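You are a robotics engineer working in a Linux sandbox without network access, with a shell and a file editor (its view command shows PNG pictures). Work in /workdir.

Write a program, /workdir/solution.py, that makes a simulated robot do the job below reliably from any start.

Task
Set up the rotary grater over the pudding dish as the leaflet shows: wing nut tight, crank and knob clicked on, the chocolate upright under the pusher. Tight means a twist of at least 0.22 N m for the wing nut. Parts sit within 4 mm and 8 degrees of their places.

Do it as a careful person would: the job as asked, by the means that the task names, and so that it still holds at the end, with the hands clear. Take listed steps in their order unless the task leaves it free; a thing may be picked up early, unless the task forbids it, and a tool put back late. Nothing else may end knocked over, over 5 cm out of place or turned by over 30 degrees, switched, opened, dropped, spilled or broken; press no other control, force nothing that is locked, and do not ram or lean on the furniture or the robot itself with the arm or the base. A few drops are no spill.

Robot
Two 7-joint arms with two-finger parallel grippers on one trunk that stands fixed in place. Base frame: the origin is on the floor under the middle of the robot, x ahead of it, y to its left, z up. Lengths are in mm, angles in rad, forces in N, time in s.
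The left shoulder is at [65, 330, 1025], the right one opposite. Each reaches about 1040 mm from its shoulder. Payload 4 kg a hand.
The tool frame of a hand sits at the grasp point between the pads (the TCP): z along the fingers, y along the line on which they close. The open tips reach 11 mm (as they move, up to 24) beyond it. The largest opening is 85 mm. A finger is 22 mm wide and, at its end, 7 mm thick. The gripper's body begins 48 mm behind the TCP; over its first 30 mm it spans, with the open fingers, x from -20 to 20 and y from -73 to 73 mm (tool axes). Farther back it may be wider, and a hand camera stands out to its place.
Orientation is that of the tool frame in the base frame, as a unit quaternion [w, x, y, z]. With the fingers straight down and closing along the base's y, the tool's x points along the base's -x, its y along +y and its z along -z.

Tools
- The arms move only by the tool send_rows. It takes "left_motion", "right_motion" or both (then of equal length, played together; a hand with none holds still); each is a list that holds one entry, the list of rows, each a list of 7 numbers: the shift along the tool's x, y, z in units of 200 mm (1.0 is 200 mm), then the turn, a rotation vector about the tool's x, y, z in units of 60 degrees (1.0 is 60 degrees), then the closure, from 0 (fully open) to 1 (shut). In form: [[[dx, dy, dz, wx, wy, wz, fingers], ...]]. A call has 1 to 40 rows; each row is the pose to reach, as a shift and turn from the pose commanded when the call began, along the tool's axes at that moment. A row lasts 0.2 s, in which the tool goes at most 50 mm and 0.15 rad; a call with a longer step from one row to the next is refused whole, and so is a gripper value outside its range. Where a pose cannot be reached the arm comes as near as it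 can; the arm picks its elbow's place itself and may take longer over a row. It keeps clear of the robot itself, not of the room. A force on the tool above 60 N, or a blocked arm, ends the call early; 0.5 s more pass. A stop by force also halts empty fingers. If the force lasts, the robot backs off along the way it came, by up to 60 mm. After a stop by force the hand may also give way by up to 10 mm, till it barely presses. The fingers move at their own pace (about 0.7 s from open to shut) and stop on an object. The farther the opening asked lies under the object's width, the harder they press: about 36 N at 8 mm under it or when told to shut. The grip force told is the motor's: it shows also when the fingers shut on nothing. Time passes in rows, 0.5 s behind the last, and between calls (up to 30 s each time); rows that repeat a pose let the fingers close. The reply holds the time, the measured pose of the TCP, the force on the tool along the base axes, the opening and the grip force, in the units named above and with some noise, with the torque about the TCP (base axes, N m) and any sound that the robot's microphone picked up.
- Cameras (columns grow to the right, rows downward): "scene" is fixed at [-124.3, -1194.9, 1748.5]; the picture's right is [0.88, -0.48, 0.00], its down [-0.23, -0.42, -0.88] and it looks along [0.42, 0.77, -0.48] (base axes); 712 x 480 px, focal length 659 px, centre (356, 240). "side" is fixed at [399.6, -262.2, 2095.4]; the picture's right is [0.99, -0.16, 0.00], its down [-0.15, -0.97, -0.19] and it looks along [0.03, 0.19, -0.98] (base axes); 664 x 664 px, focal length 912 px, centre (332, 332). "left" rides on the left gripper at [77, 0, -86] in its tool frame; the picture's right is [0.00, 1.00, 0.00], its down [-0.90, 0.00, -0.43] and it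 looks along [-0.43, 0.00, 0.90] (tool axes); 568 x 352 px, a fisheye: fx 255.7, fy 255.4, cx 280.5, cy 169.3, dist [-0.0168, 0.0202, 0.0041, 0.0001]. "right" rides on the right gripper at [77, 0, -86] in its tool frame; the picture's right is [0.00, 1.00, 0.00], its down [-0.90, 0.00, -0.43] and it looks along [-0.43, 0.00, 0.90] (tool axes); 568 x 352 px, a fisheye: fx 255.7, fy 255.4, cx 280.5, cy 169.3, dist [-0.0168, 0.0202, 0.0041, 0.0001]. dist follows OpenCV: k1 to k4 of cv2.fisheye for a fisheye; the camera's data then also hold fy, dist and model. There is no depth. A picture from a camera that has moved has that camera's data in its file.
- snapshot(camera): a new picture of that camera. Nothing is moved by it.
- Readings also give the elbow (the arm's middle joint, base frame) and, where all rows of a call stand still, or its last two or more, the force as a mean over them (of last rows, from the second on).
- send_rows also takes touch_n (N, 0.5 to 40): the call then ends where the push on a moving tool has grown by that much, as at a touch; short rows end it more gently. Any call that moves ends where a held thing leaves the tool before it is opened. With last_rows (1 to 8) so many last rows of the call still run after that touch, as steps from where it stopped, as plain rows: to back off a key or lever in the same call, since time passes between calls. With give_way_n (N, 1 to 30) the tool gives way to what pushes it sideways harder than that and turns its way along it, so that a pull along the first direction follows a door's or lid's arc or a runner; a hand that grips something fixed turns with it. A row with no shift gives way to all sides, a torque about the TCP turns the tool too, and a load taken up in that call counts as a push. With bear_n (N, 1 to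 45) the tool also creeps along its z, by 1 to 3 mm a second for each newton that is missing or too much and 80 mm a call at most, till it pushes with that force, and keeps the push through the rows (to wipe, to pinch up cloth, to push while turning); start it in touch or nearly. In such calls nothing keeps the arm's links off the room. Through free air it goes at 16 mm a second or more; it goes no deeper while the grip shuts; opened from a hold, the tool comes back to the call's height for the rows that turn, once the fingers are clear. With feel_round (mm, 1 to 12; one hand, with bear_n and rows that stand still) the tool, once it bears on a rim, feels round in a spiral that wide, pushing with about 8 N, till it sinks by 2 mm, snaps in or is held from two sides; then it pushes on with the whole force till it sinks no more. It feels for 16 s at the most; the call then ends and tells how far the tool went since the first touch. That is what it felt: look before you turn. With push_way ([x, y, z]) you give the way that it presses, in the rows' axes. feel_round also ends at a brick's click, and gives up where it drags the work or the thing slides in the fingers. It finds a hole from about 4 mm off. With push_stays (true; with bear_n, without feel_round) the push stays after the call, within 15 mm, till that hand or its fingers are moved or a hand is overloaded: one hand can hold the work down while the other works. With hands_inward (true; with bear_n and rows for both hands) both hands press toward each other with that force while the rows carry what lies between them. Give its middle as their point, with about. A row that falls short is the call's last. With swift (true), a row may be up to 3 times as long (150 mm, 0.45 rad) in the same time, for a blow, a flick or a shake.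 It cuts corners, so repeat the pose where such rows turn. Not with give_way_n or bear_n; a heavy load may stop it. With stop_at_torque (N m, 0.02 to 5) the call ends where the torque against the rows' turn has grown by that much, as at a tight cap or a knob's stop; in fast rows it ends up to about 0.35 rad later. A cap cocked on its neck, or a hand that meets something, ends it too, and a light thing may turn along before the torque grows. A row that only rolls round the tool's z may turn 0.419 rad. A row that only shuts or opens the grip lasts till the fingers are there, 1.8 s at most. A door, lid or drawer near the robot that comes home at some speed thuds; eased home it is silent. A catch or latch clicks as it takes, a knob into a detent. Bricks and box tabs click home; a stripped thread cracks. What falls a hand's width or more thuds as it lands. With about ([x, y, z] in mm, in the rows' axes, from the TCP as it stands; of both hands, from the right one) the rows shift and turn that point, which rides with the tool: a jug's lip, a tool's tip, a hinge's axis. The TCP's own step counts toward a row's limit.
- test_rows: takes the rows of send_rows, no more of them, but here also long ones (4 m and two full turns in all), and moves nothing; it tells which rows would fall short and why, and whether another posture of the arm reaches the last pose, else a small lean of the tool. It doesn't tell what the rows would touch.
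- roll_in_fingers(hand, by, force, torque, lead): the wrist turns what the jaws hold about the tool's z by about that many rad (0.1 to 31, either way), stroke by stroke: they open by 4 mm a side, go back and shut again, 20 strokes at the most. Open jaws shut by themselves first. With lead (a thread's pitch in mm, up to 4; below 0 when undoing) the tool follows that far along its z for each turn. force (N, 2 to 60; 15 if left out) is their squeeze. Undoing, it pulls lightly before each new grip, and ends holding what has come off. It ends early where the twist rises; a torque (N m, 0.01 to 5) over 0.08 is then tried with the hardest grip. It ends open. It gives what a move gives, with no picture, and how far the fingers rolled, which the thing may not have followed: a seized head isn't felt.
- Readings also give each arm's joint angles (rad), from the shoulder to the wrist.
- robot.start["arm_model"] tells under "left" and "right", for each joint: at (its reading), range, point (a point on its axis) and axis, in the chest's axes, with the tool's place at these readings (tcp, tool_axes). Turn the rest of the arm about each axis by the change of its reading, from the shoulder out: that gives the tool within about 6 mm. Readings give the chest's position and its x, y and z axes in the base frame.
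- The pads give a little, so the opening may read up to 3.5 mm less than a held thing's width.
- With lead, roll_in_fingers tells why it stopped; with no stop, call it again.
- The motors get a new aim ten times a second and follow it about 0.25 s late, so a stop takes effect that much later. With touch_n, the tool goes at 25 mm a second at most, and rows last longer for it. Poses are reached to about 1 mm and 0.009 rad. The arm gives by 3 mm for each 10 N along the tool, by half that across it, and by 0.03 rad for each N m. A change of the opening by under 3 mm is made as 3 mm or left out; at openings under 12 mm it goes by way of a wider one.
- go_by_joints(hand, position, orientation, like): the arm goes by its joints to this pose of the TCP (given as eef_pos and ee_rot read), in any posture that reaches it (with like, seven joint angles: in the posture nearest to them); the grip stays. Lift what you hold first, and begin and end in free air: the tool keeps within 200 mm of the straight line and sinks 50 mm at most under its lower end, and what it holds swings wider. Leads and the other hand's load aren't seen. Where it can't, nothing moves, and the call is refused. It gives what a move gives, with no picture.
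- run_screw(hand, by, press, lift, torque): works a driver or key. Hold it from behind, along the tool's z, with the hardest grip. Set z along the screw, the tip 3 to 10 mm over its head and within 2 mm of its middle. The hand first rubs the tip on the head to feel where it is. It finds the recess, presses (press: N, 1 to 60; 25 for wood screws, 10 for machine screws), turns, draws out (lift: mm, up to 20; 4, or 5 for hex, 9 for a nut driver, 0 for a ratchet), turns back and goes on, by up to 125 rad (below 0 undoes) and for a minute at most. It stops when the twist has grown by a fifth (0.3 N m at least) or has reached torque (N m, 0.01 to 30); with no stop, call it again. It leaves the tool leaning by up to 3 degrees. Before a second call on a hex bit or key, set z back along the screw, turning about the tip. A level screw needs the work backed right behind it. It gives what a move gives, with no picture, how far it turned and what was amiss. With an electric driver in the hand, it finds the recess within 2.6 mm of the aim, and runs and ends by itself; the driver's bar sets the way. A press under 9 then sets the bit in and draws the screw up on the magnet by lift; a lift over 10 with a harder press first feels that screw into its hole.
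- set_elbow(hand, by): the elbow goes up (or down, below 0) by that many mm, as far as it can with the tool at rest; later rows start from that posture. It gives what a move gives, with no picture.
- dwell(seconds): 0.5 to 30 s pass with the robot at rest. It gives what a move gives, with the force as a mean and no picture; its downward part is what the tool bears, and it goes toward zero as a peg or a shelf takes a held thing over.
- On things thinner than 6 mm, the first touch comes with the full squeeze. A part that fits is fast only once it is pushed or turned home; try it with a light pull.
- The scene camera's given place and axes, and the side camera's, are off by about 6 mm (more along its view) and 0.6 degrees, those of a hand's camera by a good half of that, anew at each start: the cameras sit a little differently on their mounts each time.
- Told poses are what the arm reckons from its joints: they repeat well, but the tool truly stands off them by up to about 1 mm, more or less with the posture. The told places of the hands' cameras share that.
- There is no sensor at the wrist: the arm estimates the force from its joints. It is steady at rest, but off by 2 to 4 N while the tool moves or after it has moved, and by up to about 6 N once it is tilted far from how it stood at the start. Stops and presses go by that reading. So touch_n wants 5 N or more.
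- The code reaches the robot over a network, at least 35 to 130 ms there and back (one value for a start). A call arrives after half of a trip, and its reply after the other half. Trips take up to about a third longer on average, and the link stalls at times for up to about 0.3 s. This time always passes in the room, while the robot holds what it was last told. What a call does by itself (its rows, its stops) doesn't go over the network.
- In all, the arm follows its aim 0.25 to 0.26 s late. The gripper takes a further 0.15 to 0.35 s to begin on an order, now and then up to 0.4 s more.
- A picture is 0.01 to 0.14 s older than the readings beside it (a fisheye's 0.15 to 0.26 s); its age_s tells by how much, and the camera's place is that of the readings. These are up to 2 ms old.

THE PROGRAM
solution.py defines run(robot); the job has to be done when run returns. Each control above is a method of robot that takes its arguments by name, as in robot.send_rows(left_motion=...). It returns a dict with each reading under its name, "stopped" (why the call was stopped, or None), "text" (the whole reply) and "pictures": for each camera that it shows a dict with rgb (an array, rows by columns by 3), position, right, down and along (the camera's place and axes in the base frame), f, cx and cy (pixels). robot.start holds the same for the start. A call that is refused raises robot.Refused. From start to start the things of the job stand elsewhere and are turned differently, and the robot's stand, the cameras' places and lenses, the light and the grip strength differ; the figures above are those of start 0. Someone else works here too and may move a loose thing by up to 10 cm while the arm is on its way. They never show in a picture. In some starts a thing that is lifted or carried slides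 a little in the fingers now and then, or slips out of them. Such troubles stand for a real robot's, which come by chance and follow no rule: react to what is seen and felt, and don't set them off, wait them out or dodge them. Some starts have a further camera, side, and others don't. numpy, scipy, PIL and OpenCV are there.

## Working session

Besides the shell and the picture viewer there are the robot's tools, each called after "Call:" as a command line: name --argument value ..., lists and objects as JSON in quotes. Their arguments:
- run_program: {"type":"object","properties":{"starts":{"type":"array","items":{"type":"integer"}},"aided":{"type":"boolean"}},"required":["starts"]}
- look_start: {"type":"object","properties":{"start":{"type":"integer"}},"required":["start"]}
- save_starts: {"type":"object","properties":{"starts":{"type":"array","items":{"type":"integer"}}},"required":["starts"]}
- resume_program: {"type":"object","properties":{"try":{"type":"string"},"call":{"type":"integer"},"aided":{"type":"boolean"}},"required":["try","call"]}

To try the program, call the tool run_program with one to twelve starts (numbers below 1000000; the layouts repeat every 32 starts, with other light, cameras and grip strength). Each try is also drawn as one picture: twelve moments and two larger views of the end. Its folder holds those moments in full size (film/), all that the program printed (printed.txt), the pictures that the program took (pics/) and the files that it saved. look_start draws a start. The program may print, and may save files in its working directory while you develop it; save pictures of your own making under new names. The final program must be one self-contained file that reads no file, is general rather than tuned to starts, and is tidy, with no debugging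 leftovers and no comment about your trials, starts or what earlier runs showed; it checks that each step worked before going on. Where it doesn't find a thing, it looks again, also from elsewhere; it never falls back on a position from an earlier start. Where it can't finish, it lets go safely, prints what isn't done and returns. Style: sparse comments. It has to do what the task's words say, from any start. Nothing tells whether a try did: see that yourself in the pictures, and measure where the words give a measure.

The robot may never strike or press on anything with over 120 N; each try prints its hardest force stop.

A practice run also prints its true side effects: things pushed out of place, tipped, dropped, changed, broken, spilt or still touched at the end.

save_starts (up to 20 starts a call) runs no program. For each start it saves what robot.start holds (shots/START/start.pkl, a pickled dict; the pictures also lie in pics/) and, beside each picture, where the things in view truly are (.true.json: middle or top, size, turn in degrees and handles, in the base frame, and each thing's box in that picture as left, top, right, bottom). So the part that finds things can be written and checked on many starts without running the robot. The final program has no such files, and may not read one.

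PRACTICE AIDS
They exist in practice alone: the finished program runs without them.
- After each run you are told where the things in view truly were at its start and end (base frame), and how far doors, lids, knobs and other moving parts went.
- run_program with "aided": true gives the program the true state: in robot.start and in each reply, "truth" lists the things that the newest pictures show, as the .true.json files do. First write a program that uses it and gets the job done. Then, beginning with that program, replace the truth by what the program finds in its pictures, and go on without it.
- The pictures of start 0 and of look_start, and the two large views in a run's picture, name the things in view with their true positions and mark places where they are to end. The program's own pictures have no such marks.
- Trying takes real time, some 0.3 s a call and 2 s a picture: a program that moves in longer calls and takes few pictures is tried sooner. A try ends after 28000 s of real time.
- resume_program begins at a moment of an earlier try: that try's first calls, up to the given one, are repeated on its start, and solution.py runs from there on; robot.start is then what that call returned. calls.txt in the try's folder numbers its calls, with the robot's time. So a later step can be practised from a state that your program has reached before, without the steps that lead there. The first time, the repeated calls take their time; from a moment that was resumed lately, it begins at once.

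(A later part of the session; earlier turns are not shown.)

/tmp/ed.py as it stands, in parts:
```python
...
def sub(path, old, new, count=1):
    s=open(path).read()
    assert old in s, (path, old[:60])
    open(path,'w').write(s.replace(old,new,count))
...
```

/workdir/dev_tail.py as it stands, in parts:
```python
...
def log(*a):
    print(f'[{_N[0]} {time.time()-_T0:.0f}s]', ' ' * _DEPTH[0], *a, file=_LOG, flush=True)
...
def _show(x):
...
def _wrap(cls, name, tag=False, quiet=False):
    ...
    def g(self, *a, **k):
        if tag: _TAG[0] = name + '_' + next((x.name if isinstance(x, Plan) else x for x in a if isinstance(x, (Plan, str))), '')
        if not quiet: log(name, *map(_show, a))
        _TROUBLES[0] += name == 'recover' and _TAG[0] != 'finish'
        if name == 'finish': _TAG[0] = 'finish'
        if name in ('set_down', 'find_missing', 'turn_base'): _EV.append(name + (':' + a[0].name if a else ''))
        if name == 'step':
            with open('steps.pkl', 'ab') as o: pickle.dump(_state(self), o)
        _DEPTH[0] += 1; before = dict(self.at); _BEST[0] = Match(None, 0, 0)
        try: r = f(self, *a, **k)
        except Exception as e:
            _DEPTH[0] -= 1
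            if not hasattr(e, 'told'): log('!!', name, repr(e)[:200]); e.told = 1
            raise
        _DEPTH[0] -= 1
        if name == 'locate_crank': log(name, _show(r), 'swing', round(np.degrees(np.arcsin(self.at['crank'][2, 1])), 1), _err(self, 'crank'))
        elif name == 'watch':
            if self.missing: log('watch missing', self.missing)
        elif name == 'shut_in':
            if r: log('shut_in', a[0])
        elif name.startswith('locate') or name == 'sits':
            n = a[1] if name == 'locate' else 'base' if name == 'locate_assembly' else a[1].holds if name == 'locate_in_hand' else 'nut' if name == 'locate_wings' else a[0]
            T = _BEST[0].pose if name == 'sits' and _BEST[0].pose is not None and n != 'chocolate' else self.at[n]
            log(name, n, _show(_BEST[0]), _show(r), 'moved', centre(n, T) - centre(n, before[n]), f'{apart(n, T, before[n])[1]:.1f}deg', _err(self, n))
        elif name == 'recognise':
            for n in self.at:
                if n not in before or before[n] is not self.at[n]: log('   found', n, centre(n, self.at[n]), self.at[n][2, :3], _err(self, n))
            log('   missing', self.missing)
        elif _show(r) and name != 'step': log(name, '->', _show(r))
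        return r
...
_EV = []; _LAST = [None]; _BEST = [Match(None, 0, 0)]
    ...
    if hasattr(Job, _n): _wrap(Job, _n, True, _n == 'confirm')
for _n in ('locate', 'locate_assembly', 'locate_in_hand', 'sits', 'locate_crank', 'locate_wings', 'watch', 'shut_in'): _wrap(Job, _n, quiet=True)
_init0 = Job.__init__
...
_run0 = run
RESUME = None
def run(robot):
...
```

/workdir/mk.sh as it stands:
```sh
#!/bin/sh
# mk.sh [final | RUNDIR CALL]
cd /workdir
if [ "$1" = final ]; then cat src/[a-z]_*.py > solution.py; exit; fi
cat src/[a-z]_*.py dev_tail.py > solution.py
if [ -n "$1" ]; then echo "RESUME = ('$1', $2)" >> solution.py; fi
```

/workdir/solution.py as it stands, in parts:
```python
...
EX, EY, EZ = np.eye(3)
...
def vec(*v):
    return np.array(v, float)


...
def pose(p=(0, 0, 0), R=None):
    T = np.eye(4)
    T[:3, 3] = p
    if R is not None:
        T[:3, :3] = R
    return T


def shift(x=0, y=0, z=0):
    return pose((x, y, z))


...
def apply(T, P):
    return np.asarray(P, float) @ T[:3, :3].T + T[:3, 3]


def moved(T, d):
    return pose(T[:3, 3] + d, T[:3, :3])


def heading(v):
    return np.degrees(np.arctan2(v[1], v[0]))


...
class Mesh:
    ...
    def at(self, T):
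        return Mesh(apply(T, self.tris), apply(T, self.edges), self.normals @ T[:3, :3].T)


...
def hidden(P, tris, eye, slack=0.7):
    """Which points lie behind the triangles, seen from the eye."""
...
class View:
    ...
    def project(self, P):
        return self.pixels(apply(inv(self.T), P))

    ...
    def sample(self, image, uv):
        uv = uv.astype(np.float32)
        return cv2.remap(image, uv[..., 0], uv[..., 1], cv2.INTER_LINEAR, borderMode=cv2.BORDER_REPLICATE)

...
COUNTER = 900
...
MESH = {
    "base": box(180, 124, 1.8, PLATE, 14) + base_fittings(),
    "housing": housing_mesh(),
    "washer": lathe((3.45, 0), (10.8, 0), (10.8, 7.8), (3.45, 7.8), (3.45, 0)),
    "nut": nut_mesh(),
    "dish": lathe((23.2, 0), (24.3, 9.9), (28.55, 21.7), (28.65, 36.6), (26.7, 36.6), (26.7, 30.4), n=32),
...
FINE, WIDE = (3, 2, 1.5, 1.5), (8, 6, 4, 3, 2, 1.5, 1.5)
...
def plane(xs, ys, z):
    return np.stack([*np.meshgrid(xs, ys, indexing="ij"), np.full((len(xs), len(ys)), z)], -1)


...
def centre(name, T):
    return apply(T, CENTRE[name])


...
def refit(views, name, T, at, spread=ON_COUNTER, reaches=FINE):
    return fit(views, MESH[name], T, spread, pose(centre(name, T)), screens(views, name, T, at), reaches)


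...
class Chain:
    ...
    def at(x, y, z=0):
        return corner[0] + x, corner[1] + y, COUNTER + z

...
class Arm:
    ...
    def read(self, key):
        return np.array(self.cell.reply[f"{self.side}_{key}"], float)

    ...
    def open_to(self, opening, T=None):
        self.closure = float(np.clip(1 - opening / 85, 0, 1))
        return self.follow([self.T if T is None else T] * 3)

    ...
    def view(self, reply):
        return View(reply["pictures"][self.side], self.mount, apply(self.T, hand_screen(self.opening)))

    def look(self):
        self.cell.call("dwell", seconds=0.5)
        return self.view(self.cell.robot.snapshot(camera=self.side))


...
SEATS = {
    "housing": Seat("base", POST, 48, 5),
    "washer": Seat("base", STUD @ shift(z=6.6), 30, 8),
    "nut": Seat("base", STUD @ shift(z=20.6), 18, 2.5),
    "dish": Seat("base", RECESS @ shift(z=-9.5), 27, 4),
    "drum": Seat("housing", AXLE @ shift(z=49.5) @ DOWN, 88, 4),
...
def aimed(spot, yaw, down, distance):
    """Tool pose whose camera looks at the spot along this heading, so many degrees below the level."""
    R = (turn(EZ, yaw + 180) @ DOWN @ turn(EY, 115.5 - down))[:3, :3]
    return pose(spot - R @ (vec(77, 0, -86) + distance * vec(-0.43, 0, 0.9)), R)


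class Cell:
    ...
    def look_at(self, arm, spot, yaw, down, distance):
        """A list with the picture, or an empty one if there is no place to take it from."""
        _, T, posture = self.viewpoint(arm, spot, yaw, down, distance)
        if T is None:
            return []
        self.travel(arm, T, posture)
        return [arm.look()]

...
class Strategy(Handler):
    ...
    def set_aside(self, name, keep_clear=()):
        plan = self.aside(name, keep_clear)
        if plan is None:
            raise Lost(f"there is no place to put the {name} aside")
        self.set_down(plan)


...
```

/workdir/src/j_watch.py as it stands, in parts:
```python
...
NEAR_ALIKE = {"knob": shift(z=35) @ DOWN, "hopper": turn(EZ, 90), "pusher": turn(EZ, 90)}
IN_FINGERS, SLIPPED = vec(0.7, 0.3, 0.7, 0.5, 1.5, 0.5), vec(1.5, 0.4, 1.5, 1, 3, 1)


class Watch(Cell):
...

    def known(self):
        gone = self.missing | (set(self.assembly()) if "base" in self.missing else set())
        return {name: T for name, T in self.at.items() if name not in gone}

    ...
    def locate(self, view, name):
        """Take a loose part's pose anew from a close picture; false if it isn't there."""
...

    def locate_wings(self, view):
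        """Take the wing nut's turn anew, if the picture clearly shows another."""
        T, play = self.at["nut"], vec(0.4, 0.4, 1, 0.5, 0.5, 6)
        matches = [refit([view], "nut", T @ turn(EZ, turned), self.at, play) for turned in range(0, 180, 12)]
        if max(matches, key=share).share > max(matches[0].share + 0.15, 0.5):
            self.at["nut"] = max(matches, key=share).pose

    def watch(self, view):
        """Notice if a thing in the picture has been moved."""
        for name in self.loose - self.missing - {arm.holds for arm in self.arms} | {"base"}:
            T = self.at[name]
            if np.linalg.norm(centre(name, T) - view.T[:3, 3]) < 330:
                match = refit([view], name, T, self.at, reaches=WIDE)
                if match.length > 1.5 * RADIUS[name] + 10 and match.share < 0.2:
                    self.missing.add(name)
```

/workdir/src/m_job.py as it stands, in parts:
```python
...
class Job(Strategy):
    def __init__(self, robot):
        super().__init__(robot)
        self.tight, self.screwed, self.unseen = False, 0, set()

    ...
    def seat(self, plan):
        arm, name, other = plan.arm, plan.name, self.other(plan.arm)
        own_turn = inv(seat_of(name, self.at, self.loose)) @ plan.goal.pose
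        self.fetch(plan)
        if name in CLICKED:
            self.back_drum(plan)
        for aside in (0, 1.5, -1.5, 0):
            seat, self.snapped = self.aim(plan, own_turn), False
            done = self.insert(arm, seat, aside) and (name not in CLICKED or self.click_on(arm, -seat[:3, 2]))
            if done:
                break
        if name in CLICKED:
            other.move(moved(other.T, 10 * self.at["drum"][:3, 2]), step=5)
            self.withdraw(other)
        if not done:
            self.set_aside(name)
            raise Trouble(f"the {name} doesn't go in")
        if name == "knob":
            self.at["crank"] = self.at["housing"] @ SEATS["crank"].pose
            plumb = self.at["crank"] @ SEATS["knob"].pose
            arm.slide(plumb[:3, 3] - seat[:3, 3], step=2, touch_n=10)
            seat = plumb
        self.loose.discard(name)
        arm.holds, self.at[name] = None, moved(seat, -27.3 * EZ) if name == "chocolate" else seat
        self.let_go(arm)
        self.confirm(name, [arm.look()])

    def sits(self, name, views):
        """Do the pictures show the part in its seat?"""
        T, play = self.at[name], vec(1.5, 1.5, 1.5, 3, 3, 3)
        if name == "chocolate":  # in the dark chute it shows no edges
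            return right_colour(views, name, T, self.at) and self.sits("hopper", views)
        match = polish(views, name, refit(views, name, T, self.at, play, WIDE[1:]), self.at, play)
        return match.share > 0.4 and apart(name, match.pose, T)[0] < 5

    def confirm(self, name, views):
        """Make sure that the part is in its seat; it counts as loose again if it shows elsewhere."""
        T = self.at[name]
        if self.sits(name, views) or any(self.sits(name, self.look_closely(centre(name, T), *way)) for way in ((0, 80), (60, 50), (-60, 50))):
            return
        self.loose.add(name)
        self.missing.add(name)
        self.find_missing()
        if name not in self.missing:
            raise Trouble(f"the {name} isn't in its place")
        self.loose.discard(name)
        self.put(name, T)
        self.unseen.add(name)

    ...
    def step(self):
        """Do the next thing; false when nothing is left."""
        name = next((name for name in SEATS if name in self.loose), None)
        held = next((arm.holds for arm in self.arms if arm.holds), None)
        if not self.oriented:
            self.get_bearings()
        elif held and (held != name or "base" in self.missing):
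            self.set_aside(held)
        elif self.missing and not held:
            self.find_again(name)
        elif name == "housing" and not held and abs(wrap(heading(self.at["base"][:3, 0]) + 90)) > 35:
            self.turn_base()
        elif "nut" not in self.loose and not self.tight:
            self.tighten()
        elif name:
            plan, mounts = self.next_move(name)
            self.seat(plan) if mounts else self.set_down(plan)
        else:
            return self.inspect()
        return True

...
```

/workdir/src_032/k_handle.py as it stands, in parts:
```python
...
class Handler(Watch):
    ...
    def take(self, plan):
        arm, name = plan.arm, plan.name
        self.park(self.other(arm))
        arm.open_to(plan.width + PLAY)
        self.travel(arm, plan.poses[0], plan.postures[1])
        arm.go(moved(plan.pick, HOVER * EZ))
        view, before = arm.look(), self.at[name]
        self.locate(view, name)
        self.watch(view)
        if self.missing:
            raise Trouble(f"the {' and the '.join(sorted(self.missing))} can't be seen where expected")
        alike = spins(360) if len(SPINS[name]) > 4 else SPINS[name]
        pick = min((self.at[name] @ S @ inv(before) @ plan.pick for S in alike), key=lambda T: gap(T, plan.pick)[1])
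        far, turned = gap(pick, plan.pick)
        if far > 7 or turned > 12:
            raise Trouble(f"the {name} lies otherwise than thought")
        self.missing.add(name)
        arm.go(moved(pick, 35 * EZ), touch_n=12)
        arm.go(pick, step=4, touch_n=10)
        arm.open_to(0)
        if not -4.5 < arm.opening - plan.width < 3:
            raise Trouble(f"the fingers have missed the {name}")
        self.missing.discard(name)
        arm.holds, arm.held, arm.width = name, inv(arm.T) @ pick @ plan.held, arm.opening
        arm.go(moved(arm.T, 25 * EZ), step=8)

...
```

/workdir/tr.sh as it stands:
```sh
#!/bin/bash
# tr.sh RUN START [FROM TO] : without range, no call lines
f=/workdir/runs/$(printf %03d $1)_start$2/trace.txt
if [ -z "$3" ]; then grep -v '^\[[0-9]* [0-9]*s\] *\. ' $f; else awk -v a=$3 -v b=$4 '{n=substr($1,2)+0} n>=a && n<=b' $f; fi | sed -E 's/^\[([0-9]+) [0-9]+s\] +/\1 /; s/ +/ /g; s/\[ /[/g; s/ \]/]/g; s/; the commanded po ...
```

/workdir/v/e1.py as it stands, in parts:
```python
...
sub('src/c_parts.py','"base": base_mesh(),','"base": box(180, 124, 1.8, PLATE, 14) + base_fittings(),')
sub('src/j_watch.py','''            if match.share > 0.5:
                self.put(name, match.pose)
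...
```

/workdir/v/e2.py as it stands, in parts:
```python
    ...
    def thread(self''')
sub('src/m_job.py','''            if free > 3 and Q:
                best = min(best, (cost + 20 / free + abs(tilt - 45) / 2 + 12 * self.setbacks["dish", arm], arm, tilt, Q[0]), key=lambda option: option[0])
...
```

```bash
cd /workdir && cat > v/e3.py <<'E'
from ed import *
sub('src/j_watch.py','''    def locate_wings(''','''    def locate_chocolate(self, views):
        """Take the chocolate's place along the drum anew and give its offset; in the dark chute only its hue shows it."""
        hopper = refit(views[:1], "hopper", self.at["hopper"], self.at, SEATED, WIDE[1:]).pose
        H, xs = moved(self.at["housing"], (hopper - self.at["hopper"])[:3, 3] * (1, 1, 0)), np.arange(-20, 20.1, 0.25)
        P = apply(H, plane(xs, np.arange(-8, 8.1, 0.5), SEATS["pusher"].pose[2, 3]))
        P = P[:, ~hidden(P[len(xs) // 2], apply(hopper, MESH["hopper"].tris), views[0].T[:3, 3])]
        if not P.size:
            return 0
        light, red, yellow = np.mean([view.sample(view.channels, view.project(P)) for view in views], (0, 2)).T
        hue = (red - 0.6 * yellow) / np.maximum(light, np.median(light[np.abs(xs) < 6]) + 1e-3)
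        offsets = np.arange(-5.75, 5.8, 0.25)
        inside = 11.2 - np.abs(xs - offsets[:, None])
        offset = offsets[(inside * np.exp(-0.5 * inside ** 2) @ hue).argmax()]
        self.at["chocolate"] = H @ shift(offset, 0, SEATS["pusher"].pose[2, 3] - 30)
        return offset

    def locate_wings(''')
sub('src/j_watch.py','''IN_FINGERS, SLIPPED = vec(0.7, 0.3, 0.7, 0.5, 1.5, 0.5), vec(1.5, 0.4, 1.5, 1, 3, 1)''','''IN_FINGERS, SLIPPED = vec(0.7, 0.3, 0.7, 0.5, 1.5, 0.5), vec(1.5, 0.4, 1.5, 1, 3, 1)
SEATED = vec(1.5, 1.5, 1.5, 3, 3, 3)''')
sub('src/j_watch.py','''    def known(self):''','''    def aloft(self, name):
        return centre(name, self.at[name])[2] > COUNTER + 100

    def known(self):''')
sub('src/j_watch.py','''            if np.linalg.norm(centre(name, T) - view.T[:3, 3]) < 330:''','''            if np.linalg.norm(centre(name, T) - view.T[:3, 3]) < 330 and not self.aloft(name):''')
sub('src/k_handle.py','''        self.locate(view, name)
        self.watch(view)''','''        if not self.aloft(name):
            self.locate(view, name)
        self.watch(view)''')
sub('src/m_job.py','''        T, play = self.at[name], vec(1.5, 1.5, 1.5, 3, 3, 3)
''','''        T = self.at[name]
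''')
sub('src/m_job.py','''refit(views, name, T, self.at, play, WIDE[1:]), self.at, play)''','''refit(views, name, T, self.at, SEATED, WIDE[1:]), self.at, SEATED)''')
sub('src/m_job.py','''        self.confirm(name, [arm.look()])

''','''        self.confirm(name, [arm.look()])
        if name == "chocolate":
            self.check_landing(arm)

    def check_landing(self, arm):
        """The chocolate falls the last bit and may bounce aside; then it comes out again, after the hopper."""
        arm.open_to(85)
        views = self.look_at(arm, apply(self.at["chocolate"], 30 * EZ), heading(-arm.T[:3, 0]), 90, 160)
        if views and self.landings < 3 and abs(self.locate_chocolate(views + [arm.look(), arm.look()])) > 3.4:
            self.landings += 1
            self.loose |= {"hopper", "chocolate"}

''')
sub('src/m_job.py','''self.tight, self.screwed, self.unseen = False, 0, set()''','''self.tight, self.screwed, self.landings, self.unseen = False, 0, 0, set()''')
sub('src/m_job.py','''        elif "nut" not in self.loose and not self.tight:''','''        elif "chocolate" in self.loose and not held and self.aloft("chocolate"):
            self.loose.add("hopper")
            self.set_aside("hopper" if self.aloft("hopper") else "chocolate")
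        elif "nut" not in self.loose and not self.tight:''')
sub('dev_tail.py','''        elif name == 'watch':''','''        elif name == 'locate_chocolate':
            t = self.robot.truth; log(name, _show(r), 'true', (vec(*t['chocolate']['centre']) - t['hopper']['centre']) @ self.at['housing'][:3, :3] if 'chocolate' in t and 'hopper' in t else ''); _EV.append(f'choc{r:.1f}')
            if FORCE and self.landings == 0: return 9
        elif name == 'watch':''')
sub('dev_tail.py',"'locate_wings', 'watch'","'locate_wings', 'locate_chocolate', 'watch'")
sub('dev_tail.py',"RESUME = None","RESUME = FORCE = None")
E
PYTHONPATH=. ./py v/e3.py; ./py - <<'E'
from dev import *
for yaw in (0,50,-120):
    T=aimed(vec(0,0,0),yaw,90,160); print(heading(-T[:3,0]),heading(T[:3,0]))
E
./mk.sh 032_start26 401 && echo "FORCE = 1" >> solution.py
```

```text
180.0 -7.016709298534876e-15
-130.0 49.999999999999986
59.99999999999999 -120.00000000000001
```

```bash
cd /workdir && sed -i 's/heading(-arm.T\[:3, 0\]), 90, 160/heading(arm.T[:3, 0]), 90, 160/' src/m_job.py && ./mk.sh 032_start26 401 && echo "FORCE = 1" >> solution.py
```

```text
(no output)
```

Call:
resume_program --try "032_start26" --call 401 --aided true

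```text
start 26: the program ran to its end; ended at 1122 s after 180 calls; force stops 0; side effects: none; picture: runs/034_start26/film.png
truly, at the start (base frame, mm): grater base middle [473.0, 69.0, 927.0], turned -4.0 degrees; grater housing middle [481.0, 236.0, 965.0], turned -121.0 degrees; thick washer middle [380.0, -110.0, 904.0], turned 118.0 degrees; pudding dish middle [659.0, 254.0, 918.0], turned 155.0 degrees; grater drum middle [660.0, 92.0, 929.0], turned -124.0 degrees; grater hopper middle [661.0, -19.0, 920.0], turned -113.0 degrees; chocolate chunk middle [567.0, -39.0, 915.0], turned 96.0 degrees; grater pusher middle [651.0, -148.0, 928.0], turned -18.0 degrees; wing nut middle [574.0, 207.0, 909.0], turned -165.0 degrees; grater crank middle [436.0, -164.0, 915.0], turned -171.0 degrees; crank knob middle [586.0, -103.0, 912.0], turned 5.0 degrees; small burner cap middle [569.0, -352.0, 931.0], turned -90.0 degrees; small burner crown middle [569.0, -352.0, 923.0], turned -90.0 degrees; pan support middle [569.0, -352.0, 931.0], turned -90.0 degrees; front left knob middle [443.0, -424.0, 921.0], turned to 0.0 degrees (shut 0.0, open 160.0); back left knob middle [443.0, -477.0, 921.0], turned to 0.0 degrees (shut 0.0, open 160.0)
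truly, at the end (base frame, mm): grater base middle [477.0, 68.0, 927.0], turned -90.0 degrees; grater housing middle [471.0, 36.0, 983.0], turned -91.0 degrees; thick washer middle [435.0, 39.0, 929.0], turned 129.0 degrees; pudding dish middle [494.0, 105.0, 927.0], turned 23.0 degrees; grater drum middle [493.0, 37.0, 1007.0], turned -93.0 degrees; grater hopper middle [493.0, 38.0, 1057.0], turned -91.0 degrees; chocolate chunk middle [490.0, 39.0, 1045.0], turned 89.0 degrees; grater pusher middle [491.0, 39.0, 1088.0], turned -91.0 degrees; wing nut middle [435.0, 39.0, 944.0], turned 18.0 degrees; grater crank middle [492.0, -10.0, 984.0], turned -20.0 degrees; crank knob middle [493.0, -22.0, 956.0], turned 170.0 degrees; fridge door middle [311.0, 631.0, 1262.0], turned to 0.0 degrees (shut 0.0, open 112.0); oven mode dial middle [335.0, -329.0, 808.0], turned to 0.0 degrees (shut 0.0, open 270.0); front left knob middle [443.0, -424.0, 921.0], turned to 0.0 degrees (shut 0.0, open 160.0); back left knob middle [443.0, -477.0, 921.0], turned to 0.0 degrees (shut 0.0, open 160.0)
truly, parts that move: front left knob turns from 0 (shut) to 160 (open) degrees: 0 at the start, 0 to 0 on the way, 0 at the end; back left knob turns from 0 (shut) to 160 (open) degrees: 0 at the start, 0 to 0 on the way, 0 at the end; oven mode dial turns from 0 (shut) to 270 (open) degrees: 0 at the start, 0 to 0 on the way, 0 at the end; top left drawer unit drawer slides from 0 (shut) to 470 (open) mm: 0 at the start, 0 to 0 on the way, 0 at the end; fridge door turns from 0 (shut) to 112 (open) degrees: 0 at the start, 0 to 0 on the way, 0 at the end; second left drawer unit drawer slides from 0 (shut) to 470 (open) mm: 0 at the start, 0 to 0 on the way, 0 at the end
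the grater is set up
summary choc0.2 set_down:hopper set_down:chocolate choc0.0
calls 581 real 781 loose set()
```

```bash
cd /workdir && W=170 ./tr.sh 34 26 | grep -vE "step$|let_go|insert" | head -70
```

```text
401 next_move chocolate
401 next_move -> <chocolate left c15 w22 lean 0/0 cam 0.0 n6 to [493.8 37.7 1058.]> True
401 seat <chocolate left c15 w22 lean 0/0 cam 0.0 n6 to [493.8 37.7 1058.]>
401 take <chocolate left c15 w22 lean 0/0 cam 0.0 n6 to [493.8 37.7 1058.]>
407 locate chocolate M(0.71,62.0) True moved [0.2 0.4 -0.] 0.6deg err [1.1 -0.3 0.] tilt 0 yaw 96.0
417 aim <chocolate left c15 w22 lean 0/0 cam 0.0 n6 to [493.8 37.7 1058.]> 
419 locate_in_hand chocolate M(0.78,46.0) 0.78 moved [-1. 0.1 0.7] 2.4deg err [0.6 -0.8 0.5] tilt 1 yaw 90.0
419 locate_assembly base M(0.80,149.75118656519248) moved [-0.6 -0. -0.] 0.3deg err [0.5 -0.4 0.4] tilt 0 yaw -90.0
426 sits hopper M(0.91,127.0) moved [0.1 0.8 0.] 0.9deg err [0.3 -1.2 0.2] tilt 0 yaw -91.0
426 sits chocolate M(0.91,127.0) moved [0. 0. 0.] 0.0deg err [1.3 -0.2 0.7] tilt 5 yaw 89.0
434 locate_chocolate 0.25 true [1. -1. -12.]
434 lay_anew hopper 
434 lay_anew -> <hopper left c73 w47 lean 10/10 cam 0.2 n6 to [516. -122. 900.]>
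434 set_down <hopper left c73 w47 lean 10/10 cam 0.2 n6 to [516. -122. 900.]>
434 take <hopper left c73 w47 lean 10/10 cam 0.2 n6 to [516. -122. 900.]>
451 locate_in_hand hopper M(0.74,135.0) 0.74 moved [0.4 -0.5 0.2] 0.3deg err [0.1 -0.6 0.4] tilt 0 yaw -91.0
460 locate hopper M(0.87,129.0) True moved [-0.1 0.3 -0.] 0.2deg err [-0.1 0.1 0.1] tilt 0 yaw -90.0
460 lay_anew chocolate 
460 lay_anew -> <chocolate left c22 w22 lean 10/10 cam 0.2 n5 to [426. -92. 900.]>
460 set_down <chocolate left c22 w22 lean 10/10 cam 0.2 n5 to [426. -92. 900.]>
460 take <chocolate left c22 w22 lean 10/10 cam 0.2 n5 to [426. -92. 900.]>
476 locate_in_hand chocolate M(0.88,40.0) 0.88 moved [0. -1.5 -0.8] 1.3deg err [0.7 -1.9 0.] tilt 1 yaw 90.0
484 locate chocolate M(0.92,63.0) True moved [-0.7 0.1 -0.] 0.1deg err [-0.2 -1.3 -0.] tilt 0 yaw 89.0
484 next_move hopper
484 next_move -> <hopper left c2 w42 lean 0/0 cam -0.0 n6 to [493.3 37.8 1037.]> True
484 seat <hopper left c2 w42 lean 0/0 cam -0.0 n6 to [493.3 37.8 1037.]>
484 take <hopper left c2 w42 lean 0/0 cam -0.0 n6 to [493.3 37.8 1037.]>
489 locate hopper M(0.92,136.0) True moved [-0.3 -0.9 0.] 0.0deg err [-0.4 -0.8 0.1] tilt 0 yaw -90.0
499 aim <hopper left c2 w42 lean 0/0 cam -0.0 n6 to [493.3 37.8 1037.]> 
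501 locate_in_hand hopper M(0.79,135.0) 0.79 moved [-0. 0.2 -0.7] 0.4deg err [0.4 -1.5 -0.4] tilt 0 yaw -90.0
501 locate_assembly base M(0.75,68.73742826965515) moved [-0.1 -0.2 0.] 0.4deg err [0.4 -0.7 0.4] tilt 0 yaw -90.0
508 sits hopper M(0.87,153.0) moved [-0.1 -0.3 -0.2] 0.4deg err [0.1 -0.5 0.2] tilt 0 yaw -91.0
508 next_move chocolate
508 next_move -> <chocolate left c10 w22 lean 30/30 cam 0.5 n6 to [493.1 37.5 1058.]> True
508 seat <chocolate left c10 w22 lean 30/30 cam 0.5 n6 to [493.1 37.5 1058.]>
508 take <chocolate left c10 w22 lean 30/30 cam 0.5 n6 to [493.1 37.5 1058.]>
516 locate chocolate M(0.79,50.0) True moved [0.4 0.5 0.] 0.6deg err [0.2 -0.8 -0.] tilt 0 yaw 89.0
526 aim <chocolate left c10 w22 lean 30/30 cam 0.5 n6 to [493.1 37.5 1058.]> 
528 locate_in_hand chocolate M(0.89,34.0) 0.89 moved [-0.1 0. 0.1] 0.3deg err [0. 0.1 0.2] tilt 1 yaw 89.0
528 locate_assembly base M(0.70,87.36161069435789) moved [-0. 1. -0.] 0.2deg err [0.4 0.3 0.4] tilt 0 yaw -90.0
535 sits hopper M(0.86,56.0) moved [-0.8 -0.2 0.5] 2.6deg err [-0.1 0.4 0.2] tilt 0 yaw -91.0
535 sits chocolate M(0.86,56.0) moved [0. 0. 0.] 0.0deg err [2.9 -0.6 0.7] tilt 2 yaw 89.0
543 locate_chocolate 0.00 true [-1. -3. -12.]
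543 next_move pusher
543 next_move -> <pusher right c11 w31 lean 10/10 cam 0.2 n7 to [492.9 38.4 1060.5]> True
543 seat <pusher right c11 w31 lean 10/10 cam 0.2 n7 to [492.9 38.4 1060.5]>
543 take <pusher right c11 w31 lean 10/10 cam 0.2 n7 to [492.9 38.4 1060.5]>
550 locate pusher M(0.85,112.0) True moved [-1. -0.1 -0.] 1.3deg err [0.2 -0.7 0.4] tilt 0 yaw -18.0
561 aim <pusher right c11 w31 lean 10/10 cam 0.2 n7 to [492.9 38.4 1060.5]> 
563 locate_in_hand pusher M(0.85,98.0) 0.85 moved [-0.6 0.3 -0.2] 0.4deg err [0.3 -0.5 0.8] tilt 0 yaw -91.0
563 locate_assembly base M(0.86,119.02768917168969) moved [0.9 -0.3 0.] 0.2deg err [1.3 0.1 0.4] tilt 0 yaw -90.0
571 sits pusher M(0.85,84.0) moved [-1.2 0.6 0.4] 3.0deg err [2.7 -0.9 0.5] tilt 2 yaw -91.0
571 inspect
577 sits dish M(0.79,58.0) moved [-0.1 1.5 -0.9] 2.1deg err [0.3 -0. -0.2] tilt 0 yaw 23.0
577 sits crank M(0.88,40.0) moved [0.2 0.5 -1.6] 6.4deg err [0.7 -1.4 -0.3] tilt 90 yaw -20.0
577 sits knob M(0.86,31.0) moved [0.7 0. -0.2] 3.3deg err [-0.5 0.7 -0.7] tilt 90 yaw 170.0
577 sits hopper M(0.92,130.0) moved [-1.3 0.3 0.2] 0.3deg err [0.7 0.1 0.2] tilt 0 yaw -91.0
577 sits pusher M(0.86,104.0) moved [-1.3 1. -1.6] 1.7deg err [2.7 -0.9 0.5] tilt 2 yaw -91.0
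577 inspect -> False
577 finish
577 recover
581 recover
581 END 1122.3 loose set()
```

```bash
cd /workdir && sed -i 's/arm.look(), arm.look()\])) > 3.4/arm.look(), arm.look()])) > 2.8/' src/m_job.py && ./mk.sh && ./py -c "import ast;ast.parse(open('solution.py').read())" && cp -r src src_035
```

```text
(no output)
```

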